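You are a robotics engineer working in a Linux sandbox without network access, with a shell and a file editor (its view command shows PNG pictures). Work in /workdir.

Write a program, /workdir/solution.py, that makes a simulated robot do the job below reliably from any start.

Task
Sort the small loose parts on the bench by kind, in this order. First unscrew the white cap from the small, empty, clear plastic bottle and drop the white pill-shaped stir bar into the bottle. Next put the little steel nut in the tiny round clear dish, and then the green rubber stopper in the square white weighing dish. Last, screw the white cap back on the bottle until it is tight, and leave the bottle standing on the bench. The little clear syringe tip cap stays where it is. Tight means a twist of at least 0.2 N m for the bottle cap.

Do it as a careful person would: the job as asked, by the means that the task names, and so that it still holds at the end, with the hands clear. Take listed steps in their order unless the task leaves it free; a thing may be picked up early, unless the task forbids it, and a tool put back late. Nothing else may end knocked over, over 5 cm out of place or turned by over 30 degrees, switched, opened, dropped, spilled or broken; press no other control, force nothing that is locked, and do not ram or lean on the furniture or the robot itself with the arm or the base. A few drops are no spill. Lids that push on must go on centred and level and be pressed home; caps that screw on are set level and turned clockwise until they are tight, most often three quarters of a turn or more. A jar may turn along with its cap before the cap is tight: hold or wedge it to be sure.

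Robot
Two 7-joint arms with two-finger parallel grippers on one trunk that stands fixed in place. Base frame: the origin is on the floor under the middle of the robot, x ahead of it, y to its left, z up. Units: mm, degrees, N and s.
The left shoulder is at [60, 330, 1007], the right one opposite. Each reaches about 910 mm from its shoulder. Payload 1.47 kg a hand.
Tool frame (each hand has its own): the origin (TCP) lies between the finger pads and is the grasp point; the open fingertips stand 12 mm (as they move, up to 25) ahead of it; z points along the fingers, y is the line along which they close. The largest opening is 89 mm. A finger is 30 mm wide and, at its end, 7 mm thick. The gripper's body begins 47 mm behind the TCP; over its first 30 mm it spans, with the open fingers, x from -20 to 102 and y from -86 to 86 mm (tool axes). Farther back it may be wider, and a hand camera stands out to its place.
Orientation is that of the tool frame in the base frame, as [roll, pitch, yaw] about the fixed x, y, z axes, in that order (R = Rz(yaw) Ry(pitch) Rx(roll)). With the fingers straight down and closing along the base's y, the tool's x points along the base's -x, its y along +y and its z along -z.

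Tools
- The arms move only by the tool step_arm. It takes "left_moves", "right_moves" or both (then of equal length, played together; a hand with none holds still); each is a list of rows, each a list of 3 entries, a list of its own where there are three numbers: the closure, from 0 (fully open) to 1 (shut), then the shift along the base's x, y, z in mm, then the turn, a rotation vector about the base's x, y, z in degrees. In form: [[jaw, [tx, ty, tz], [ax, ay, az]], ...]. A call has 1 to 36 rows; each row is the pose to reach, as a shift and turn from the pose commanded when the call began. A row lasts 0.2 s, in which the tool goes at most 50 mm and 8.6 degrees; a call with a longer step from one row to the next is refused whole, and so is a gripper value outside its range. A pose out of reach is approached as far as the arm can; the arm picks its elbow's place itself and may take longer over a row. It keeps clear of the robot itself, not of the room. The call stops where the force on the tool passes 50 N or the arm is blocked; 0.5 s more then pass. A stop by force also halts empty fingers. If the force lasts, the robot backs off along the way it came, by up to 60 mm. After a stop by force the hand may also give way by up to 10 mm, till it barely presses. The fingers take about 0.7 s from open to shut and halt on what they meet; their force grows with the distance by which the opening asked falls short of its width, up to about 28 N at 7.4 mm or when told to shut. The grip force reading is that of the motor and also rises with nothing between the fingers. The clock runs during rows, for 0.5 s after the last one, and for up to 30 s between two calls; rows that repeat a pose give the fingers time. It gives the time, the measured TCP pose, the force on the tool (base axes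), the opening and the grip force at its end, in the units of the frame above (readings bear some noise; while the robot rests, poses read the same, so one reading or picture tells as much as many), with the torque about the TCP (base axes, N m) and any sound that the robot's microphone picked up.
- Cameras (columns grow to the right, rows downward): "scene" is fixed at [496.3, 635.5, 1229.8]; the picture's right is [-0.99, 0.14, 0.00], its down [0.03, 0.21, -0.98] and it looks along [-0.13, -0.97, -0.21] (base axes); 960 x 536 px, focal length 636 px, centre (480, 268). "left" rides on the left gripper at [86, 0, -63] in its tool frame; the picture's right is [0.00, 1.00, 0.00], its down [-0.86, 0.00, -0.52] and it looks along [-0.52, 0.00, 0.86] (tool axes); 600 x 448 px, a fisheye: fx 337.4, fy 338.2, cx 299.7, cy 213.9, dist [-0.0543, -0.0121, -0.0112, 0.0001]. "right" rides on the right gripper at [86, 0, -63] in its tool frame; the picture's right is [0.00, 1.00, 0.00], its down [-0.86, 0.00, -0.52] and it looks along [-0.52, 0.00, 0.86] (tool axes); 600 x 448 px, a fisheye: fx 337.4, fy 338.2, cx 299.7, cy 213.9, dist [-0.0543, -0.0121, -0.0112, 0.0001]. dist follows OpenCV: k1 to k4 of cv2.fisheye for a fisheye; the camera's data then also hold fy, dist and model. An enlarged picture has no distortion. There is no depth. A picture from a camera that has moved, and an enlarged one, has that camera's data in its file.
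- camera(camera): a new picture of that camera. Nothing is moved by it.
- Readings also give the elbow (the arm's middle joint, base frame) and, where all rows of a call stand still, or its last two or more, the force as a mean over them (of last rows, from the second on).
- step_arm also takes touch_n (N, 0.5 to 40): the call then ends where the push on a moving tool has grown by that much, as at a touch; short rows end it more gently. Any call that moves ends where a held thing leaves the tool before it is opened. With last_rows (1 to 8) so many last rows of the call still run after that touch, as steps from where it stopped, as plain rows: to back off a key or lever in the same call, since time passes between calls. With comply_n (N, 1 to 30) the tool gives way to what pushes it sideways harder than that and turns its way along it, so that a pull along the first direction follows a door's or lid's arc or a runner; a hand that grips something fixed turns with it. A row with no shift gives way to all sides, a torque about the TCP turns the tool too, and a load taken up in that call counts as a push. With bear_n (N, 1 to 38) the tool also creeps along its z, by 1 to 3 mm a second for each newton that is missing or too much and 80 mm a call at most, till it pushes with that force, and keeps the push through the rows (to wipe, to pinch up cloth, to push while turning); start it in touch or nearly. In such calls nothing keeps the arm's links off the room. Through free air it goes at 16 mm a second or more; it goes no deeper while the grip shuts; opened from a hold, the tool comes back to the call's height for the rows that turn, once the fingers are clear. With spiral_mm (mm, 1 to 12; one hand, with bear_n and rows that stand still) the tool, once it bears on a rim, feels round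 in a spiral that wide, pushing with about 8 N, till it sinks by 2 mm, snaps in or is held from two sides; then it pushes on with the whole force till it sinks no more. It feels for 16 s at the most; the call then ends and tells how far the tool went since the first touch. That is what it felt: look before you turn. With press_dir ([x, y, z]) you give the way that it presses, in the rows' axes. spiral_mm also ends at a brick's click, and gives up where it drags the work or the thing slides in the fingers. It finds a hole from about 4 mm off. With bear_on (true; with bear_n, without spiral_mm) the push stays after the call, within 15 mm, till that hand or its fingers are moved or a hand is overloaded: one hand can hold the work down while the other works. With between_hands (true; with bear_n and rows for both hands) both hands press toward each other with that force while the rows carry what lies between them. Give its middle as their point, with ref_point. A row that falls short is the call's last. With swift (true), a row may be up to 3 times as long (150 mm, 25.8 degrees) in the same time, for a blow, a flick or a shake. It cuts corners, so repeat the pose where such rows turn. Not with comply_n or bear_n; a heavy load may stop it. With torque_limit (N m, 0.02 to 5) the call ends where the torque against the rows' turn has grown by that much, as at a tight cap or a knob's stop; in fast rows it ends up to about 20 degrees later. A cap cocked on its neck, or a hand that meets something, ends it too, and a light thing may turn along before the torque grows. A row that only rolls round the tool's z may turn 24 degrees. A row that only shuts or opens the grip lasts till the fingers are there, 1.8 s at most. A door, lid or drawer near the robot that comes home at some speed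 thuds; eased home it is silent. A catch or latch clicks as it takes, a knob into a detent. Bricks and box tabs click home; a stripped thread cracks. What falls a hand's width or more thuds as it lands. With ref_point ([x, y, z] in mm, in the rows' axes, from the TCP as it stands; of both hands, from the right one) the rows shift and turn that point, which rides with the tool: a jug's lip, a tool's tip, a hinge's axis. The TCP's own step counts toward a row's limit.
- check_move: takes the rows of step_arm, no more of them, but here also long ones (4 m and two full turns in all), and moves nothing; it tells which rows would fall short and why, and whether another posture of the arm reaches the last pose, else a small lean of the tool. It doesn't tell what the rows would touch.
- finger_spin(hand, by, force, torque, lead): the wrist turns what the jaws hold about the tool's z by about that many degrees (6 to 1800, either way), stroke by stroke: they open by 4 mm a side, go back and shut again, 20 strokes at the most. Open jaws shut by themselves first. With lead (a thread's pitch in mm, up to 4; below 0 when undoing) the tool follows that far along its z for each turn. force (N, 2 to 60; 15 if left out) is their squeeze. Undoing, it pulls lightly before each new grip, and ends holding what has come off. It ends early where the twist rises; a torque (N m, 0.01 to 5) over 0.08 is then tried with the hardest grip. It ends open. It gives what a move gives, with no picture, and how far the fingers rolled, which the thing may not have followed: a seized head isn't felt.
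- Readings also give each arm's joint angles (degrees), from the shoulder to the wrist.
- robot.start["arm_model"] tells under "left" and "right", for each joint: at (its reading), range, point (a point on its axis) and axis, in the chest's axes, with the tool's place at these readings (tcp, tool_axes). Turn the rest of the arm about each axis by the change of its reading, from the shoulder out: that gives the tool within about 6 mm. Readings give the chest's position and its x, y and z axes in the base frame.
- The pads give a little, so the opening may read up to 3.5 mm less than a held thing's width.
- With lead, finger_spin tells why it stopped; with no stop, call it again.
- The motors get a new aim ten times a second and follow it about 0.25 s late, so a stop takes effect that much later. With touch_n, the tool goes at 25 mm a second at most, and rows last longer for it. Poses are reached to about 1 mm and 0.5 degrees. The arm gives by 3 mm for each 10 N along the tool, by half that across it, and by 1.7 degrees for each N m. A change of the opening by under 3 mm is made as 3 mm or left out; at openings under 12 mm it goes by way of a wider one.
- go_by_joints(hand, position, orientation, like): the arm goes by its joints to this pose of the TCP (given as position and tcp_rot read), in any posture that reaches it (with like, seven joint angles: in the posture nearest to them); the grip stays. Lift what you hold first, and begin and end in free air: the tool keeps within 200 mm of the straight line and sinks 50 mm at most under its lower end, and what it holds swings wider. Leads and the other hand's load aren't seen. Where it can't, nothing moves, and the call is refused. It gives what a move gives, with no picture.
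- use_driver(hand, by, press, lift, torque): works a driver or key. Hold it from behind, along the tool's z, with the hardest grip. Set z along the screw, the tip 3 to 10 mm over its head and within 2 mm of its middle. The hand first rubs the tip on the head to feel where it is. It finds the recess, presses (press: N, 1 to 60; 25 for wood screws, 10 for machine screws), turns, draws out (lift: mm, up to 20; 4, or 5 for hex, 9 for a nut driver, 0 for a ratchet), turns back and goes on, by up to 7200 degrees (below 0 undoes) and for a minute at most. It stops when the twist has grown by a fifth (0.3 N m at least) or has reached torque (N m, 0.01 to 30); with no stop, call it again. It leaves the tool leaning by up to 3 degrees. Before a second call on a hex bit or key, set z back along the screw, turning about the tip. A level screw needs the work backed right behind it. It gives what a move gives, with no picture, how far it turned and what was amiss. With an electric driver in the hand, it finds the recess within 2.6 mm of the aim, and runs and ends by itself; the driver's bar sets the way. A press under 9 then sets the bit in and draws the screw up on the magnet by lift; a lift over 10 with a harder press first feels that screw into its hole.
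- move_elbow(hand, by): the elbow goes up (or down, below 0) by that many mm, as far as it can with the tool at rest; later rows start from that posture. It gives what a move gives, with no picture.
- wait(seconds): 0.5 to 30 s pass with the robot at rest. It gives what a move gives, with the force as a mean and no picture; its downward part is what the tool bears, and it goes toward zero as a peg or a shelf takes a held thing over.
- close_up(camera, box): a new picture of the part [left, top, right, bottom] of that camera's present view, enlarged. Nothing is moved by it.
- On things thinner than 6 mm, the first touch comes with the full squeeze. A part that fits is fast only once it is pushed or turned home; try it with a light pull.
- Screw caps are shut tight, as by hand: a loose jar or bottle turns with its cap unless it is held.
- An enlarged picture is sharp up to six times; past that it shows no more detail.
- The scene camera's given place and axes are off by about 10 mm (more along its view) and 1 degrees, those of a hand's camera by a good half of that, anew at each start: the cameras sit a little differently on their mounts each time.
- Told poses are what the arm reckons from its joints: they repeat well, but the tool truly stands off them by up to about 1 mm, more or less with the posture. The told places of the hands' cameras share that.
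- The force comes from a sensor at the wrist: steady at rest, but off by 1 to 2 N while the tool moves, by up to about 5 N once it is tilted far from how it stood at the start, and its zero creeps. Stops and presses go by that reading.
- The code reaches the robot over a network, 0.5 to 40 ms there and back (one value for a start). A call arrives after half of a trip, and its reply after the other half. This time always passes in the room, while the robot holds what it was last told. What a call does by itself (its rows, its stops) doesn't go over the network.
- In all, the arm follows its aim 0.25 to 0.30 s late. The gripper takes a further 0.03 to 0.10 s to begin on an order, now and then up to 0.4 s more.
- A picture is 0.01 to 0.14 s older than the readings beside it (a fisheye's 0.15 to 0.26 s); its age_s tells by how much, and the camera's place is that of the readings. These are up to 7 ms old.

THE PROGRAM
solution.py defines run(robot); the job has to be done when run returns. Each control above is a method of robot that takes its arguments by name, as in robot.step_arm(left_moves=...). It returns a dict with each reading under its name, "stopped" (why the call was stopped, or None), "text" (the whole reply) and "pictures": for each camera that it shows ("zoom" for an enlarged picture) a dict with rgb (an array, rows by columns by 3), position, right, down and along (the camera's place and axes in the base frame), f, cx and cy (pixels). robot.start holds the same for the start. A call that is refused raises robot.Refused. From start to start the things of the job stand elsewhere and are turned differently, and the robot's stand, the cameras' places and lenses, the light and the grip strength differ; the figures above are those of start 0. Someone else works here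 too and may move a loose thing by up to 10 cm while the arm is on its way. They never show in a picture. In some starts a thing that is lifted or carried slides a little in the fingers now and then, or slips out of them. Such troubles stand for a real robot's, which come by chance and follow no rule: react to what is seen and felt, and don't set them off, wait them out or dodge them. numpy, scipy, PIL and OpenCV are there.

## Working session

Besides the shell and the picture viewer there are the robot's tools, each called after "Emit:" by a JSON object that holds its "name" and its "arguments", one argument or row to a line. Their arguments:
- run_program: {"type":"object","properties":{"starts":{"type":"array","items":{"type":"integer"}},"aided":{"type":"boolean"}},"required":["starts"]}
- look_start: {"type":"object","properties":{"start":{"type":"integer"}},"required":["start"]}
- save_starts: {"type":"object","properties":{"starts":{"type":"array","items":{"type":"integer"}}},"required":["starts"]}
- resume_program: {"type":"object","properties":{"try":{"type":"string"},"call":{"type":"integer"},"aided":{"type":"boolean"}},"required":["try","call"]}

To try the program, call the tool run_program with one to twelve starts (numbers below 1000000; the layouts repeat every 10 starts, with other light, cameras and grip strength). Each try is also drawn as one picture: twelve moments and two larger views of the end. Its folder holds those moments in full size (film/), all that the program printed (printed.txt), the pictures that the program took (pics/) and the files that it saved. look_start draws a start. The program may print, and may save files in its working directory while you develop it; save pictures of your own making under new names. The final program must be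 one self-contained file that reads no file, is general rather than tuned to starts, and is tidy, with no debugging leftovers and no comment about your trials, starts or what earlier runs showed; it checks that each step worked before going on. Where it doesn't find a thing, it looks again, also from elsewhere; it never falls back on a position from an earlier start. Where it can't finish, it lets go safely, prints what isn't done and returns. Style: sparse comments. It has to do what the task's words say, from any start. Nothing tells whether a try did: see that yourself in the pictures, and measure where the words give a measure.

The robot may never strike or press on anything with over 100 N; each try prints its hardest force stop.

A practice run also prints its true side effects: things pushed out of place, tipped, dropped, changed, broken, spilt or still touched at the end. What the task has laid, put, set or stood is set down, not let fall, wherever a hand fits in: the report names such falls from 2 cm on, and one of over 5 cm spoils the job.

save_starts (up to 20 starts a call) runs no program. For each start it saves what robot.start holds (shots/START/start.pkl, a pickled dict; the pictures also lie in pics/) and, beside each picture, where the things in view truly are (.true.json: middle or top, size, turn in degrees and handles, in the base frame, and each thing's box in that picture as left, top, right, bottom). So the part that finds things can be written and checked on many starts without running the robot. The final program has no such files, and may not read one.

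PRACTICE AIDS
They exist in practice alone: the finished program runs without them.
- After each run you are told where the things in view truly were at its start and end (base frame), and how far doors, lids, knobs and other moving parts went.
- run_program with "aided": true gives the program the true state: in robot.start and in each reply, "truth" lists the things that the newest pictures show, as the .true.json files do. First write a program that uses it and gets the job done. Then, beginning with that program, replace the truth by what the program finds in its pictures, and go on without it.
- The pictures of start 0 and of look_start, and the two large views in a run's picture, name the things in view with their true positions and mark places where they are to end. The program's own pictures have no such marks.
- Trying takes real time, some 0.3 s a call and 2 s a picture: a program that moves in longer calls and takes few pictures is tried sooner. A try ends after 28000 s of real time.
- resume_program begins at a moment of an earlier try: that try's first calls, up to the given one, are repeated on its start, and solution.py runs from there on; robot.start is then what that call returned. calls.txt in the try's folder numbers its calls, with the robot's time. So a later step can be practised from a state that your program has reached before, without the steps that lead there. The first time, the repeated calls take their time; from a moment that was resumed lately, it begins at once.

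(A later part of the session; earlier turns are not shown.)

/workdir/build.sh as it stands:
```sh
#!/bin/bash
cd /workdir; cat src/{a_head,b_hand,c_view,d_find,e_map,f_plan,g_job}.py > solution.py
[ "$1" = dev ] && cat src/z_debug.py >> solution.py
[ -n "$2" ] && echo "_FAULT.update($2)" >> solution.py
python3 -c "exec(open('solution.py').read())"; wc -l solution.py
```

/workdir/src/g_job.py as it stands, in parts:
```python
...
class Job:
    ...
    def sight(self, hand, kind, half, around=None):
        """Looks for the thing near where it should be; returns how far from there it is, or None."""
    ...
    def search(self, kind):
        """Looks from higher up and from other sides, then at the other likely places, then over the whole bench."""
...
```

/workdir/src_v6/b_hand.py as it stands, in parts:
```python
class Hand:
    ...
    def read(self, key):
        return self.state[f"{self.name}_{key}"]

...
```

Emit:
{"name": "run_program", "arguments": {
  "starts": [269,260,261,262,263,264],
  "aided": true
}}

```text
start 269: the program ran to its end; ended at 330 s after 196 calls; force stops 0; side effects: none; picture: runs/042_start269/film.png
truly, at the start (base frame, mm): plastic bottle middle [434.0, -252.0, 954.0], turned 175.0 degrees; magnetic stir bar middle [581.0, -19.0, 904.0], turned -152.0 degrees; steel nut middle [479.0, 464.0, 902.0], turned -91.0 degrees; small clear dish middle [537.0, 93.0, 903.0], turned -115.0 degrees; rubber stopper middle [444.0, 26.0, 918.0], turned -32.0 degrees; weighing dish middle [587.0, -199.0, 913.0], turned 98.0 degrees; bottle cap middle [434.0, -252.0, 1002.0], turned 175.0 degrees; tube cap middle [491.0, 360.0, 993.0], turned -110.0 degrees; syringe tip cap middle [540.0, 178.0, 908.0], turned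 -90.0 degrees; microtube lid middle [715.0, -188.0, 1009.0], turned to -0.0 degrees (shut 0.0, open 130.0); microtube lid middle [714.0, -168.0, 1009.0], turned to -0.0 degrees (shut 0.0, open 130.0); microtube lid middle [712.0, -147.0, 1009.0], turned to -0.0 degrees (shut 0.0, open 130.0)
truly, at the end (base frame, mm): plastic bottle middle [436.0, -252.0, 954.0], turned 174.0 degrees; magnetic stir bar middle [423.0, -255.0, 908.0], turned 8.0 degrees; steel nut middle [536.0, 90.0, 906.0], turned -160.0 degrees; small clear dish middle [537.0, 93.0, 903.0], turned -115.0 degrees; rubber stopper middle [585.0, -199.0, 922.0], turned -32.0 degrees; weighing dish middle [588.0, -199.0, 913.0], turned 97.0 degrees; tube cap middle [491.0, 360.0, 993.0], turned -110.0 degrees; sample tube middle [491.0, 360.0, 948.0], turned -110.0 degrees; glass beaker middle [558.0, 413.0, 945.0], turned -115.0 degrees; tweezers arm middle [465.0, -530.0, 905.0], turned to -0.0 degrees (shut 0.0, open 3.0); tweezers middle [465.0, -538.0, 901.0], turned -92.0 degrees; bottle cap middle [436.0, -252.0, 1002.0], turned -88.0 degrees; rate key middle [664.0, 343.0, 945.0], slid to -0.0 (shut 0.0, open 2.0); volume key middle [664.0, 319.0, 945.0], slid to -0.0 (shut 0.0, open 2.0); stop key middle [664.0, 295.0, 945.0], slid to -0.0 (shut 0.0, open 2.0); syringe tip cap middle [540.0, 178.0, 908.0], turned -90.0 degrees
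truly, parts that move: microtube lid turns from 0 (shut) to 130 (open) degrees: -0 at the start, -0 to -0 on the way, -0 at the end; microtube lid turns from 0 (shut) to 130 (open) degrees: -0 at the start, -0 to -0 on the way, -0 at the end; microtube lid turns from 0 (shut) to 130 (open) degrees: -0 at the start, -0 to -0 on the way, -0 at the end; tweezers arm turns from 0 (shut) to 3 (open) degrees: -0 at the start, -0 to -0 on the way, -0 at the end; rate key slides from 0 (shut) to 2 (open) mm: -0 at the start, -0 to -0 on the way, -0 at the end; volume key slides from 0 (shut) to 2 (open) mm: -0 at the start, -0 to -0 on the way, -0 at the end; stop key slides from 0 (shut) to 2 (open) mm: -0 at the start, -0 to -0 on the way, -0 at the end; microtube lid turns from 0 (shut) to 130 (open) degrees: -0 at the start, -0 to -0 on the way, -0 at the end
All done.

start 260: the program ran to its end; ended at 336 s after 202 calls; force stops 0; side effects: none; picture: runs/042_start260/film.png
truly, at the start (base frame, mm): plastic bottle middle [449.0, -271.0, 954.0], turned 160.0 degrees; magnetic stir bar middle [540.0, -90.0, 904.0], turned -4.0 degrees; steel nut middle [561.0, 76.0, 902.0], turned 168.0 degrees; small clear dish middle [500.0, 31.0, 903.0], turned -115.0 degrees; rubber stopper middle [597.0, -102.0, 918.0], turned 109.0 degrees; weighing dish middle [511.0, -171.0, 913.0], turned -82.0 degrees; bottle cap middle [449.0, -271.0, 1002.0], turned 160.0 degrees; tube cap middle [491.0, 310.0, 993.0], turned -110.0 degrees; syringe tip cap middle [540.0, 128.0, 908.0], turned -90.0 degrees; sample tube middle [491.0, 310.0, 948.0], turned -110.0 degrees; run key middle [664.0, 221.0, 945.0], slid to -0.0 (shut 0.0, open 2.0); pump power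 switch middle [700.0, 108.0, 932.0], turned to 12.0 degrees (shut -12.0, open 12.0); stop key middle [664.0, 245.0, 945.0], slid to -0.0 (shut 0.0, open 2.0)
truly, at the end (base frame, mm): plastic bottle middle [452.0, -268.0, 954.0], turned 162.0 degrees; magnetic stir bar middle [436.0, -271.0, 908.0], turned -173.0 degrees; steel nut middle [499.0, 31.0, 906.0], turned 167.0 degrees; small clear dish middle [500.0, 31.0, 903.0], turned -115.0 degrees; rubber stopper middle [510.0, -172.0, 922.0], turned 109.0 degrees; weighing dish middle [511.0, -171.0, 913.0], turned -82.0 degrees; tube cap middle [491.0, 310.0, 993.0], turned -110.0 degrees; sample tube middle [491.0, 310.0, 948.0], turned -110.0 degrees; glass beaker middle [558.0, 363.0, 945.0], turned -115.0 degrees; bottle cap middle [452.0, -268.0, 1002.0], turned 73.0 degrees; tweezers arm middle [465.0, -580.0, 905.0], turned to -0.0 degrees (shut 0.0, open 3.0); tweezers middle [465.0, -588.0, 901.0], turned -93.0 degrees; rate key middle [664.0, 293.0, 945.0], slid to -0.0 (shut 0.0, open 2.0); run key middle [664.0, 221.0, 945.0], slid to -0.0 (shut 0.0, open 2.0); syringe tip cap middle [540.0, 128.0, 908.0], turned -90.0 degrees; measuring cup middle [692.0, 505.0, 919.0], turned -90.0 degrees
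truly, parts that move: run key slides from 0 (shut) to 2 (open) mm: -0 at the start, -0 to -0 on the way, -0 at the end; pump power switch turns from -12 (shut) to 12 (open) degrees: 12 at the start, 12 to 12 on the way, 12 at the end; stop key slides from 0 (shut) to 2 (open) mm: -0 at the start, -0 to -0 on the way, -0 at the end; tweezers arm turns from 0 (shut) to 3 (open) degrees: -0 at the start, -0 to -0 on the way, -0 at the end; rate key slides from 0 (shut) to 2 (open) mm: -0 at the start, -0 to -0 on the way, -0 at the end; volume key slides from 0 (shut) to 2 (open) mm: -0 at the start, -0 to -0 on the way, -0 at the end; microtube lid turns from 0 (shut) to 130 (open) degrees: -0 at the start, -0 to -0 on the way, -0 at the end; microtube lid turns from 0 (shut) to 130 (open) degrees: -0 at the start, -0 to -0 on the way, -0 at the end
All done.

start 261: the program ran to its end; ended at 429 s after 251 calls; force stops 0; side effects: none; picture: runs/042_start261/film.png
truly, at the start (base frame, mm): plastic bottle middle [591.0, -176.0, 954.0], turned -67.0 degrees; magnetic stir bar middle [492.0, 177.0, 904.0], turned -110.0 degrees; steel nut middle [476.0, 334.0, 902.0], turned -66.0 degrees; small clear dish middle [489.0, -194.0, 903.0], turned 52.0 degrees; rubber stopper middle [477.0, -118.0, 918.0], turned 153.0 degrees; weighing dish middle [514.0, -293.0, 913.0], turned 99.0 degrees; tube cap middle [491.0, 260.0, 993.0], turned -110.0 degrees; syringe tip cap middle [540.0, 78.0, 908.0], turned -90.0 degrees; sample tube middle [491.0, 260.0, 948.0], turned -110.0 degrees; bottle cap middle [591.0, -176.0, 1002.0], turned -67.0 degrees; run key middle [664.0, 171.0, 945.0], slid to -0.0 (shut 0.0, open 2.0); glass beaker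 middle [558.0, 313.0, 945.0], turned -115.0 degrees; stop key middle [664.0, 195.0, 945.0], slid to -0.0 (shut 0.0, open 2.0); volume key middle [664.0, 219.0, 945.0], slid to -0.0 (shut 0.0, open 2.0); pump power switch middle [700.0, 58.0, 932.0], turned to 12.0 degrees (shut -12.0, open 12.0); rate key middle [664.0, 243.0, 945.0], slid to -0.0 (shut 0.0, open 2.0)
truly, at the end (base frame, mm): plastic bottle middle [592.0, -177.0, 954.0], turned -68.0 degrees; magnetic stir bar middle [590.0, -189.0, 908.0], turned 68.0 degrees; steel nut middle [489.0, -194.0, 906.0], turned 18.0 degrees; small clear dish middle [489.0, -194.0, 903.0], turned 52.0 degrees; rubber stopper middle [513.0, -294.0, 922.0], turned 153.0 degrees; weighing dish middle [514.0, -293.0, 913.0], turned 99.0 degrees; tube cap middle [491.0, 260.0, 993.0], turned -110.0 degrees; sample tube middle [491.0, 260.0, 948.0], turned -110.0 degrees; glass beaker middle [558.0, 313.0, 945.0], turned -115.0 degrees; tweezers arm middle [465.0, -630.0, 905.0], turned to -0.0 degrees (shut 0.0, open 3.0); tweezers middle [465.0, -638.0, 901.0], turned -93.0 degrees; rate key middle [664.0, 243.0, 945.0], slid to -0.0 (shut 0.0, open 2.0); measuring cup middle [692.0, 455.0, 919.0], turned -90.0 degrees; volume key middle [664.0, 219.0, 945.0], slid to -0.0 (shut 0.0, open 2.0); stop key middle [664.0, 195.0, 945.0], slid to -0.0 (shut 0.0, open 2.0); z key middle [648.0, -535.0, 918.0], slid to -0.0 (shut 0.0, open 1.0)
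truly, parts that move: run key slides from 0 (shut) to 2 (open) mm: -0 at the start, -0 to -0 on the way, -0 at the end; stop key slides from 0 (shut) to 2 (open) mm: -0 at the start, -0 to -0 on the way, -0 at the end; volume key slides from 0 (shut) to 2 (open) mm: -0 at the start, -0 to -0 on the way, -0 at the end; pump power switch turns from -12 (shut) to 12 (open) degrees: 12 at the start, 12 to 12 on the way, 12 at the end; rate key slides from 0 (shut) to 2 (open) mm: -0 at the start, -0 to -0 on the way, -0 at the end; tweezers arm turns from 0 (shut) to 3 (open) degrees: -0 at the start, -0 to -0 on the way, -0 at the end; z key slides from 0 (shut) to 1 (open) mm: -0 at the start, -0 to -0 on the way, -0 at the end; microtube lid turns from 0 (shut) to 130 (open) degrees: -0 at the start, -0 to -0 on the way, -0 at the end
the fingers missed the cap; trying again
the cap sat askew; trying again
All done.

start 262: the program ran to its end; ended at 518 s after 288 calls; force stops 0; side effects: none; picture: runs/042_start262/film.png
truly, at the start (base frame, mm): plastic bottle middle [604.0, -112.0, 954.0], turned -5.0 degrees; magnetic stir bar middle [439.0, 166.0, 904.0], turned 100.0 degrees; steel nut middle [418.0, 68.0, 902.0], turned -177.0 degrees; small clear dish middle [575.0, 42.0, 903.0], turned 86.0 degrees; rubber stopper middle [574.0, -21.0, 918.0], turned 108.0 degrees; weighing dish middle [581.0, -223.0, 913.0], turned 13.0 degrees; tube cap middle [491.0, 310.0, 993.0], turned -110.0 degrees; sample tube middle [491.0, 310.0, 948.0], turned -110.0 degrees; bottle cap middle [604.0, -112.0, 1002.0], turned -5.0 degrees; syringe tip cap middle [540.0, 128.0, 908.0], turned -90.0 degrees; glass beaker middle [558.0, 363.0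, 945.0], turned -115.0 degrees; run key middle [664.0, 221.0, 945.0], slid to -0.0 (shut 0.0, open 2.0); stop key middle [664.0, 245.0, 945.0], slid to -0.0 (shut 0.0, open 2.0); volume key middle [664.0, 269.0, 945.0], slid to -0.0 (shut 0.0, open 2.0); microtube lid middle [712.0, -197.0, 1009.0], turned to -0.0 degrees (shut 0.0, open 130.0); microtube lid middle [714.0, -218.0, 1009.0], turned to -0.0 degrees (shut 0.0, open 130.0)
truly, at the end (base frame, mm): plastic bottle middle [610.0, -114.0, 954.0], turned 3.0 degrees; magnetic stir bar middle [601.0, -114.0, 913.0], turned -170.0 degrees; steel nut middle [576.0, 42.0, 906.0], turned 170.0 degrees; small clear dish middle [575.0, 42.0, 903.0], turned 86.0 degrees; rubber stopper middle [581.0, -223.0, 922.0], turned 108.0 degrees; weighing dish middle [581.0, -223.0, 913.0], turned 13.0 degrees; tube cap middle [491.0, 310.0, 993.0], turned -110.0 degrees; sample tube middle [491.0, 310.0, 948.0], turned -110.0 degrees; glass beaker middle [558.0, 363.0, 945.0], turned -115.0 degrees; tweezers arm middle [465.0, -580.0, 905.0], turned to -0.0 degrees (shut 0.0, open 3.0); tweezers middle [465.0, -588.0, 901.0], turned -92.0 degrees; rate key middle [664.0, 293.0, 945.0], slid to -0.0 (shut 0.0, open 2.0); volume key middle [664.0, 269.0, 945.0], slid to -0.0 (shut 0.0, open 2.0); stop key middle [664.0, 245.0, 945.0], slid to -0.0 (shut 0.0, open 2.0); run key middle [664.0, 221.0, 945.0], slid to -0.0 (shut 0.0, open 2.0); syringe tip cap middle [540.0, 128.0, 908.0], turned -90.0 degrees
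truly, parts that move: run key slides from 0 (shut) to 2 (open) mm: -0 at the start, -0 to -0 on the way, -0 at the end; stop key slides from 0 (shut) to 2 (open) mm: -0 at the start, -0 to -0 on the way, -0 at the end; volume key slides from 0 (shut) to 2 (open) mm: -0 at the start, -0 to -0 on the way, -0 at the end; microtube lid turns from 0 (shut) to 130 (open) degrees: -0 at the start, -0 to -0 on the way, -0 at the end; microtube lid turns from 0 (shut) to 130 (open) degrees: -0 at the start, -0 to -0 on the way, -0 at the end; tweezers arm turns from 0 (shut) to 3 (open) degrees: -0 at the start, -0 to -0 on the way, -0 at the end; rate key slides from 0 (shut) to 2 (open) mm: -0 at the start, -0 to -0 on the way, -0 at the end; microtube lid turns from 0 (shut) to 130 (open) degrees: -0 at the start, -0 to -0 on the way, -0 at the end
the neck is bare; trying again
All done.

start 263: the program ran to its end; ended at 335 s after 202 calls; force stops 0; side effects: none; picture: runs/042_start263/film.png
truly, at the start (base frame, mm): plastic bottle middle [480.0, -59.0, 954.0], turned 93.0 degrees; magnetic stir bar middle [534.0, 220.0, 904.0], turned 160.0 degrees; steel nut middle [536.0, 408.0, 902.0], turned 62.0 degrees; small clear dish middle [656.0, -34.0, 903.0], turned -123.0 degrees; rubber stopper middle [542.0, 12.0, 918.0], turned -29.0 degrees; weighing dish middle [568.0, -172.0, 913.0], turned 92.0 degrees; bottle cap middle [480.0, -59.0, 1002.0], turned 93.0 degrees; tube cap middle [541.0, 310.0, 993.0], turned -110.0 degrees; sample tube middle [541.0, 310.0, 948.0], turned -110.0 degrees
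truly, at the end (base frame, mm): plastic bottle middle [480.0, -59.0, 954.0], turned 92.0 degrees; steel nut middle [657.0, -35.0, 906.0], turned -146.0 degrees; small clear dish middle [656.0, -34.0, 903.0], turned -123.0 degrees; rubber stopper middle [568.0, -173.0, 922.0], turned -30.0 degrees; weighing dish middle [568.0, -172.0, 913.0], turned 92.0 degrees; tube cap middle [541.0, 310.0, 993.0], turned -110.0 degrees; sample tube middle [541.0, 310.0, 948.0], turned -110.0 degrees; glass beaker middle [608.0, 363.0, 945.0], turned -115.0 degrees; tweezers arm middle [515.0, -580.0, 905.0], turned to -0.0 degrees (shut 0.0, open 3.0); tweezers middle [515.0, -588.0, 901.0], turned -93.0 degrees; rate key middle [714.0, 293.0, 945.0], slid to -0.0 (shut 0.0, open 2.0); volume key middle [714.0, 269.0, 945.0], slid to -0.0 (shut 0.0, open 2.0); stop key middle [714.0, 245.0, 945.0], slid to -0.0 (shut 0.0, open 2.0); syringe tip cap middle [590.0, 128.0, 908.0], turned -90.0 degrees; run key middle [714.0, 221.0, 945.0], slid to -0.0 (shut 0.0, open 2.0); measuring cup middle [742.0, 505.0, 919.0], turned -90.0 degrees
truly, parts that move: tweezers arm turns from 0 (shut) to 3 (open) degrees: -0 at the start, -0 to -0 on the way, -0 at the end; rate key slides from 0 (shut) to 2 (open) mm: -0 at the start, -0 to -0 on the way, -0 at the end; volume key slides from 0 (shut) to 2 (open) mm: -0 at the start, -0 to -0 on the way, -0 at the end; stop key slides from 0 (shut) to 2 (open) mm: -0 at the start, -0 to -0 on the way, -0 at the end; run key slides from 0 (shut) to 2 (open) mm: -0 at the start, -0 to -0 on the way, -0 at the end; microtube lid turns from 0 (shut) to 130 (open) degrees: -0 at the start, -0 to -0 on the way, -0 at the end; microtube lid turns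 from 0 (shut) to 130 (open) degrees: -0 at the start, -0 to -0 on the way, -0 at the end; microtube lid turns from 0 (shut) to 130 (open) degrees: -0 at the start, -0 to -0 on the way, -0 at the end
All done.

start 264: the program ran to its end; ended at 438 s after 244 calls; force stops 0; side effects: none; picture: runs/042_start264/film.png
truly, at the start (base frame, mm): plastic bottle middle [548.0, -162.0, 954.0], turned -68.0 degrees; magnetic stir bar middle [722.0, 56.0, 904.0], turned -78.0 degrees; steel nut middle [532.0, 54.0, 902.0], turned 54.0 degrees; small clear dish middle [599.0, 64.0, 903.0], turned -92.0 degrees; rubber stopper middle [510.0, 128.0, 918.0], turned 144.0 degrees; weighing dish middle [686.0, -73.0, 913.0], turned 37.0 degrees; tube cap middle [541.0, 360.0, 993.0], turned -110.0 degrees; syringe tip cap middle [590.0, 178.0, 908.0], turned -90.0 degrees; sample tube middle [541.0, 360.0, 948.0], turned -110.0 degrees; bottle cap middle [548.0, -162.0, 1002.0], turned -68.0 degrees
truly, at the end (base frame, mm): plastic bottle middle [549.0, -165.0, 954.0], turned -68.0 degrees; magnetic stir bar middle [547.0, -153.0, 908.0], turned 146.0 degrees; steel nut middle [600.0, 64.0, 906.0], turned 39.0 degrees; small clear dish middle [599.0, 64.0, 903.0], turned -92.0 degrees; rubber stopper middle [686.0, -74.0, 922.0], turned -156.0 degrees; weighing dish middle [687.0, -73.0, 913.0], turned 37.0 degrees; tube cap middle [541.0, 360.0, 993.0], turned -110.0 degrees; sample tube middle [541.0, 360.0, 948.0], turned -110.0 degrees; glass beaker middle [608.0, 413.0, 945.0], turned -115.0 degrees; tweezers arm middle [515.0, -530.0, 905.0], turned to -0.0 degrees (shut 0.0, open 3.0); tweezers middle [515.0, -538.0, 901.0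], turned -92.0 degrees; syringe tip cap middle [590.0, 178.0, 908.0], turned -90.0 degrees; rate key middle [714.0, 343.0, 945.0], slid to -0.0 (shut 0.0, open 2.0); volume key middle [714.0, 319.0, 945.0], slid to -0.0 (shut 0.0, open 2.0); stop key middle [714.0, 295.0, 945.0], slid to -0.0 (shut 0.0, open 2.0); run key middle [714.0, 271.0, 945.0], slid to -0.0 (shut 0.0, open 2.0)
truly, parts that move: tweezers arm turns from 0 (shut) to 3 (open) degrees: -0 at the start, -0 to -0 on the way, -0 at the end; rate key slides from 0 (shut) to 2 (open) mm: -0 at the start, -0 to -0 on the way, -0 at the end; volume key slides from 0 (shut) to 2 (open) mm: -0 at the start, -0 to -0 on the way, -0 at the end; stop key slides from 0 (shut) to 2 (open) mm: -0 at the start, -0 to -0 on the way, -0 at the end; run key slides from 0 (shut) to 2 (open) mm: -0 at the start, -0 to -0 on the way, -0 at the end; microtube lid turns from 0 (shut) to 130 (open) degrees: -0 at the start, -0 to -0 on the way, -0 at the end; microtube lid turns from 0 (shut) to 130 (open) degrees: -0 at the start, -0 to -0 on the way, -0 at the end; microtube lid turns from 0 (shut) to 130 (open) degrees: -0 at the start, -0 to -0 on the way, -0 at the end
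the cap does not sit on the neck; trying again
the cap does not sit on the neck; trying again
All done.
```

```bash
cd /workdir && cat > t29.py <<'E'
import sys,re
for r in sys.argv[1:]:
    T=open('runs/'+r.replace('_','_start')+'/trace.txt').read().split('\n'); print('==',r)
    on=0
    for l in T:
        if 'sight(r,bottle) half 12' in l or 'sight(r,capped bottle) half 12' in l and on==-1: on=7; print(l[:110]); continue
        if l.startswith('!!!'): print(l[:100]); on=max(on,0) or -1
        elif on>0 and re.match(r'\s+\d+ t',l):
            on-=1; m=re.search(r'(\[[^\]]*\]) az\S+ ln\S+ (g\S+) F(\[[^\]]*\]) Tz\S+ (\{[^}]*\})?',l); print('   ',*[g for g in m.groups() if g],'stop' if 'stopped' in l else '')
        elif on>0 and '~ bottle cap' in l: print(l[6:])
E
python3 t29.py 042_269 042_263; grep -n "SLID" runs/042_*/trace.txt; python3 t29.py 042_261 | sed -n 1,50p
```

```text
== 042_269
  #31 sight(r,bottle) half 12 -> moved 2.4 score 0.31 [ 434.2 -253. ] upright turn 0 err [-0.8  0. ]
    [434.2, -246.5, 1055.7] g32.7 [-0.6, -0.2, 0.4] 
  ~ bottle cap [432.0, -247.0, 1035.0] yaw 178.0 tilt 0
    [433.5, -245.7, 1039.8] g32.7 [-0.7, -0.3, 1.0] {'touch_n': 3} stop
  ~ bottle cap [432.0, -246.0, 1020.0] yaw 178.0 tilt 0
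    [434.2, -253.3, 1045.0] g32.7 [-0.5, 0.1, 0.0] 
  ~ bottle cap [433.0, -253.0, 1025.0] yaw 178.0 tilt 0
    [434.7, -253.3, 1039.7] g32.7 [-0.5, -0.4, 0.9] {'touch_n': 3} stop
  ~ bottle cap [433.0, -253.0, 1020.0] yaw 178.0 tilt 0
    [434.7, -253.4, 1039.4] g32.7 [-0.1, 0.2, 7.4] {'bear_n': 8} 
    [436.6, -252.9, 1025.0] g32.3 [0.3, 0.4, 1.2] {'bear_n': 6, 'spiral_mm': 5} stop
  ~ bottle cap [435.0, -253.0, 1005.0] yaw 177.0 tilt 0
    [436.6, -252.9, 1025.1] g43.6 [-0.6, -0.2, 0.4] 
== 042_263
!!! TEST wrong idea of the grip ('slide', [0, 0, 9])
  #32 sight(r,bottle) half 12 -> moved 1.9 score 0.34 [480.1 -60.2] upright turn 0 err [ 0.1 -1.2]
    [478.0, -53.0, 1065.5] g32.8 [0.0, 0.1, -0.1] 
  ~ bottle cap [478.0, -53.0, 1045.0] yaw 28.0 tilt 0
    [478.3, -53.9, 1039.7] g32.8 [0.1, 0.4, 0.2] {'touch_n': 3} stop
  ~ bottle cap [478.0, -54.0, 1020.0] yaw 28.0 tilt 0
    [480.3, -60.1, 1044.1] g32.8 [-0.7, 0.1, -0.5] 
  ~ bottle cap [480.0, -60.0, 1024.0] yaw 28.0 tilt 0
    [479.9, -59.9, 1039.5] g32.8 [-0.2, 0.3, 0.4] {'touch_n': 3} stop
  ~ bottle cap [480.0, -60.0, 1019.0] yaw 28.0 tilt 0
    [480.3, -59.3, 1039.4] g32.8 [-1.0, -0.8, 8.5] {'bear_n': 8} 
    [478.9, -57.4, 1025.1] g32.8 [-0.8, -0.9, -0.1] {'bear_n': 6, 'spiral_mm': 5} stop
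  ~ bottle cap [479.0, -58.0, 1005.0] yaw 28.0 tilt 0
    [478.9, -57.4, 1025.0] g44.1 [-0.3, -0.3, -0.5] 
== 042_261
  #31 sight(r,bottle) half 12 -> moved 1.0 score 0.34 [ 591.7 -177.6] upright turn 0 err [ 0.7 -0.6]
    [592.1, -182.3, 1054.5] g32.8 [0.6, 0.3, -0.4] 
  ~ bottle cap [593.0, -182.0, 1034.0] yaw -106.0 tilt 0
    [592.4, -181.7, 1039.7] g32.8 [0.6, -0.1, 0.6] {'touch_n': 3} stop
  ~ bottle cap [593.0, -182.0, 1020.0] yaw -106.0 tilt 0
!!! TEST let go on the rim ('rim', [0, 3, 0])
    [592.4, -181.8, 1039.7] g44.0 [0.4, 0.3, 0.0] 
  ~ bottle cap [595.0, -185.0, 1017.0] yaw -108.0 tilt 22
    [592.1, -179.2, 1025.5] g44.4 [0.7, -2.1, 1.8] 
  ~ bottle cap [595.0, -182.0, 1013.0] yaw -113.0 tilt 34
    [592.4, -180.8, 1026.4] g38.4 [1.6, -5.1, 3.4] 
    [591.8, -180.9, 1027.3] g38.4 [0.5, -1.1, 0.6] {'touch_n': 4} stop
!!! the fingers missed the cap
    [591.8, -180.9, 1027.3] g46.8 [0.5, 0.2, -0.4] 
!!! the cap sat askew
  #36 sight(r,bottle) half 12 -> moved 0.6 score 0.35 [ 592.7 -177. ] upright turn 0 err [0.7 0. ]
    [592.7, -169.6, 1056.5] g32.8 [0.5, 0.7, -0.1] 
  ~ bottle cap [592.0, -170.0, 1036.0] yaw 8.0 tilt 0
    [592.1, -170.0, 1039.5] g32.8 [0.7, 0.4, 0.4] {'touch_n': 3} stop
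  ~ bottle cap [591.0, -170.0, 1020.0] yaw 8.0 tilt 0
    [593.0, -176.9, 1043.4] g32.8 [0.5, 0.2, -0.6] 
  ~ bottle cap [592.0, -177.0, 1024.0] yaw 8.0 tilt 0
    [592.9, -176.2, 1024.7] g32.8 [0.6, 0.4, 0.3] {'touch_n': 3} stop
  ~ bottle cap [592.0, -177.0, 1005.0] yaw 8.0 tilt 0
    [592.9, -176.2, 1024.7] g43.6 [0.5, 0.3, -0.2] 
    [592.6, -177.7, 1024.6] g43.6 [0.6, 0.7, -0.6] 
    [592.6, -176.5, 1025.1] g32.8 [0.0, 1.9, -0.2] 
```

```bash
cd /workdir && cp solution.py dev_tmp.py && cp runs/041_start269/solution.py solution.py && sed -i '/robot.camera\|robot.close_up/d' solution.py && cat solution.py && grep -n -B8 -A3 "SLID cap" runs/021_start133/trace.txt | cut -c1-170; grep -n -B12 "sight(r,bottle) half 12" runs/020_start123/trace.txt runs/015_start112/trace.txt | cut -c22-170
```

```text
import numpy as np
def show(r):
    print({k: r[k] for k in r if k.startswith(("right_p", "right_tcp", "right_w", "right_to", "right_f", "left_p", "left_f", "stopped"))})
    for t in r.get("truth", []):
        if "bottle" in t["name"]: print("  ", {k: t[k] for k in ("name", "centre", "yaw", "tilt")})
def run(robot):
    show(robot.start)
346-    307 t530.0 st l [465.0, -65.4, 954.3] az-14 ln80 g88.3 F[0.1, -0.5, 1.3] Tz0.08 {'touch_n': 5}  
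347-    308 t531.4 st l [465.1, -65.2, 954.3] az-14 ln80 g57.3 F[0.1, -0.6, 1.3] Tz0.08   
348-over_bottle(bottle)
349-    309 t534.5 st r [472.5, -67.1, 1100.4] az16 ln0 g32.8 F[-0.2, 0.1, -0.1] Tz0.02   
350-        ~ bottle cap [473.0, -67.0, 1081.0] yaw -36.0 tilt 0
351-  #82 sight(r,bottle) half 12 -> moved 2.3 score 0.35 [470.3 -66.4] upright turn 0 err [-0.7  0.6]
352-    312 t536.8 st r [470.0, -65.9, 1054.1] az16 ln0 g32.8 F[-0.3, -0.3, 0.2] Tz0.01   
353-        ~ bottle cap [470.0, -66.0, 1035.0] yaw -36.0 tilt 0
354:!!! SLID cap [-0.2  0.3 -2.1]
355-    313 t538.3 st r [469.9, -66.2, 1038.6] az16 ln0 g32.8 F[-0.6, -0.3, 1.3] Tz0.01 {'touch_n': 3} stopped in row 1 (right hand): the force on the tool changed by as 
356-        ~ bottle cap [470.0, -66.0, 1020.0] yaw -36.0 tilt 0
357-    314 t540.9 st r [470.6, -65.6, 1038.2] az16 ln0 g32.8 F[-2.2, -1.4, 7.4] Tz0.0 {'bear_n': 8}  
ce.txt-150-pick(r,cap)
ce.txt-151-    142 t249.0 st r [510.9, -279.0, 1085.1] az90 ln0 g50.0 F[-0.2, 0.1, 0.5] Tz-0.01   
ce.txt-152-  #30 sight(r,cap) half 110 -> moved 1.0 score 0.62 [ 510.8 -280.7] upright turn 0 err [ 0.8 -0.7]
ce.txt-153-    145 t256.2 st r [510.3, -279.9, 980.8] az90 ln0 g50.0 F[-0.2, 0.3, 0.2] Tz0.01 {'touch_n': 8}  
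ce.txt-154-  #31 sight(r,cap) half 30 -> moved 1.2 score 0.51 [ 509.8 -280.1] upright turn 0 err [-0.2 -0.1]
ce.txt-155-    148 t259.0 st r [509.4, -280.1, 965.7] az90 ln0 g50.0 F[-0.1, 0.3, 0.1] Tz0.0 {'touch_n': 8}  
ce.txt-156-    149 t260.9 st r [509.4, -280.1, 930.7] az90 ln0 g50.0 F[-0.2, 0.3, 0.0] Tz0.0 {'touch_n': 3}  
ce.txt-157-    150 t262.1 st r [509.4, -280.1, 930.7] az90 ln0 g32.8 F[-0.2, 0.3, 0.1] Tz0.0   
ce.txt-158-hold_bottle(bottle)
ce.txt-159-over_bottle(bottle)
ce.txt-160-    151 t265.9 st r [479.9, -58.2, 1099.3] az17 ln0 g32.4 F[-0.2, 0.3, -0.6] Tz-0.01   
ce.txt-161-        ~ bottle cap [480.0, -58.0, 1081.0] yaw 20.0 tilt 0
ce.txt:162:  #32 sight(r,bottle) half 12 -> moved 0.6 score 0.34 [481.4 -58.1] upright turn 0 err [ 0.4 -1.1]

ce.txt-147-pick(r,cap)
ce.txt-148-    138 t231.7 st r [472.7, -259.5, 1085.2] az100 ln0 g50.0 F[-0.5, 0.0, 0.2] Tz0.01   
ce.txt-149-  #29 sight(r,cap) half 110 -> moved 1.7 score 0.70 [ 472.  -258.4] upright turn 0 err [-1.   0.6]
ce.txt-150-    141 t235.4 st r [471.6, -259.3, 980.4] az100 ln0 g50.0 F[-0.1, 0.1, 0.1] Tz0.01   
ce.txt-151-  #30 sight(r,cap) half 30 -> moved 0.6 score 0.48 [ 472.6 -258.2] upright turn 0 err [-0.4  0.8]
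ce.txt-152-    144 t237.8 st r [472.4, -258.9, 966.1] az100 ln0 g50.0 F[-0.4, 0.0, 0.3] Tz0.01   
ce.txt-153-    145 t239.8 st r [472.5, -258.4, 930.8] az100 ln0 g50.0 F[-0.5, -0.2, -0.1] Tz0.02 {'touch_n': 3}  
ce.txt-154-    146 t240.9 st r [472.5, -258.3, 930.8] az100 ln0 g32.9 F[-0.6, -0.2, -0.1] Tz0.01   
ce.txt-155-hold_bottle(bottle)
ce.txt-156-over_bottle(bottle)
ce.txt-157-    147 t245.5 st r [605.6, -112.9, 1100.4] az6 ln0 g32.9 F[-0.5, -0.2, 0.5] Tz0.0   
ce.txt-158-        ~ bottle cap [605.0, -113.0, 1084.0] yaw 127.0 tilt 1
ce.txt:159:  #31 sight(r,bottle) half 12 -> moved 2.4 score 0.36 [ 604.8 -110.4] upright turn 0 err [-0.2  1.6]
```

Emit:
{"name": "resume_program", "arguments": {
  "try": "038_start269",
  "call": 149,
  "aided": true
}}

```text
start 269: the program ran to its end; ended at 259 s after 0 calls; force stops 0; side effects: clear bottle is still touched; clear bottle/cap is still touched; picture: runs/043_start269/film.png
truly, at the start (base frame, mm): plastic bottle middle [434.0, -252.0, 954.0], turned 175.0 degrees; magnetic stir bar middle [581.0, -19.0, 904.0], turned -152.0 degrees; steel nut middle [479.0, 464.0, 902.0], turned -91.0 degrees; small clear dish middle [537.0, 93.0, 903.0], turned -115.0 degrees; rubber stopper middle [444.0, 26.0, 918.0], turned -32.0 degrees; weighing dish middle [587.0, -199.0, 913.0], turned 98.0 degrees; bottle cap middle [434.0, -252.0, 1002.0], turned 175.0 degrees; tube cap middle [491.0, 360.0, 993.0], turned -110.0 degrees; syringe tip cap middle [540.0, 178.0, 908.0], turned -90.0 degrees; microtube lid middle [715.0, -188.0, 1009.0], turned to -0.0 degrees (shut 0.0, open 130.0); microtube lid middle [714.0, -168.0, 1009.0], turned to -0.0 degrees (shut 0.0, open 130.0); microtube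 lid middle [712.0, -147.0, 1009.0], turned to -0.0 degrees (shut 0.0, open 130.0)
truly, at the end (base frame, mm): plastic bottle middle [435.0, -252.0, 955.0], turned 174.0 degrees; magnetic stir bar middle [425.0, -254.0, 908.0], turned 12.0 degrees; steel nut middle [536.0, 89.0, 906.0], turned -161.0 degrees; small clear dish middle [537.0, 93.0, 903.0], turned -115.0 degrees; rubber stopper middle [586.0, -199.0, 922.0], turned -32.0 degrees; weighing dish middle [587.0, -199.0, 913.0], turned 97.0 degrees; bottle cap middle [467.0, -381.0, 911.0], turned -53.0 degrees; tweezers middle [465.0, -538.0, 901.0], turned -92.0 degrees; tweezers arm middle [465.0, -530.0, 905.0], turned to -0.0 degrees (shut 0.0, open 3.0); z key middle [648.0, -435.0, 918.0], slid to -0.0 (shut 0.0, open 1.0); space key middle [631.0, -520.0, 918.0], slid to -0.0 (shut 0.0, open 1.0); laptop data plug middle [697.0, -342.0, 911.0], turned -179.0 degrees; laptop middle [648.0, -525.0, 910.0], turned -89.0 degrees; reader cable end middle [718.0, -300.0, 909.0]; charging plug middle [733.0, -347.0, 911.0], turned -179.0 degrees; microtube middle [715.0, -188.0, 989.0], turned 2.0 degrees
truly, parts that move: microtube lid turns from 0 (shut) to 130 (open) degrees: -0 at the start, -0 to -0 on the way, -0 at the end; microtube lid turns from 0 (shut) to 130 (open) degrees: -0 at the start, -0 to -0 on the way, -0 at the end; microtube lid turns from 0 (shut) to 130 (open) degrees: -0 at the start, -0 to -0 on the way, -0 at the end; tweezers arm turns from 0 (shut) to 3 (open) degrees: -0 at the start, -0 to -0 on the way, -0 at the end; rate key slides from 0 (shut) to 2 (open) mm: -0 at the start, -0 to -0 on the way, -0 at the end; volume key slides from 0 (shut) to 2 (open) mm: -0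 at the start, -0 to -0 on the way, -0 at the end; stop key slides from 0 (shut) to 2 (open) mm: -0 at the start, -0 to -0 on the way, -0 at the end; microtube lid turns from 0 (shut) to 130 (open) degrees: -0 at the start, -0 to -0 on the way, -0 at the end
{'stopped': None, 'left_position': [429.8, -249.5, 953.9], 'left_finger_gap': 58.4, 'right_position': [465.8, -380.4, 931.0], 'right_tcp_rot': [-179.8, 0.0, 129.9], 'right_wrist_force': [-0.2, -0.2, 0.5], 'right_torque': [0.01, -0.05, 0.0], 'right_finger_gap': 32.7}
   {'name': 'plastic bottle', 'centre': [435.0, -252.0, 955.0], 'yaw': 174.0, 'tilt': 0}
   {'name': 'bottle cap', 'centre': [467.0, -381.0, 911.0], 'yaw': -53.0, 'tilt': 0}
```

```bash
cd /workdir && ./build.sh && awk 'length>120' solution.py; grep -c "_TXT\|_FAULT\|open(" solution.py; cp solution.py final_v7.py; rm -rf src_v7; cp -r src src_v7; diff final_v6.py final_v7.py
```

```text
1377 solution.py
0
1207a1208,1216
>     def lift_cap(self, level):
>         """Pulls lightly; tells whether the cap has come off."""
>         right = self.right
>         if right.feel(raised(right.aim, 24), touch_n=4) or right.gap < 30:
>             return False
>         self.note_cap(on=False)
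>         right.load = Load("cap", right.gap, np.array([0, 0, 17.0]), -UP, np.array([1.0, 0, 0]), 14, level)
>         return True
> 
1216a1226,1227
>         if 35 <= right.gap < 43 and self.lift_cap(level=False):
>             raise Retry("the cap sat askew")
1230,1232c1241
<             if stroke >= 5 and stroke % 2 and not right.feel(raised(right.aim, 24), touch_n=4) and right.gap > 30:
<                 self.note_cap(on=False)
<                 right.load = Load("cap", right.gap, np.array([0, 0, 17.0]), -UP, np.array([1.0, 0, 0]), 14, True)
---
>             if stroke >= 5 and stroke % 2 and self.lift_cap(level=True):
1253c1262,1265
<         seated = Pose(at(xy, RIM - 14.5 + load.under + load.middle[2]), axes)
---
>         off_centre = Pose(at(xy + 7 * unit(azimuth + 90), RIM + load.under + load.middle[2]), axes)
>         right.move(raised(off_centre, 16), step=20)
>         right.feel(raised(off_centre, -12), touch_n=3)  # the cap may have slid, so the rim's height is felt
>         rim = Pose(at(xy, right.aim.position[2]), axes)
1256c1268
<             return right.aim.position[2] > seated.position[2] + 9
---
>             return right.aim.position[2] > min(rim.position[2], off_centre.position[2]) - 10
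1258,1259c1270,1271
<         right.move(raised(seated, 28), step=20)
<         right.feel(raised(seated, -3), touch_n=3)
---
>         right.move(raised(right.aim, 5), raised(rim, 5))
>         right.feel(raised(rim, -17), touch_n=3)
1264a1277
>             right.load = load._replace(level=not self.retrying)  # after a second miss it is gripped anew
```

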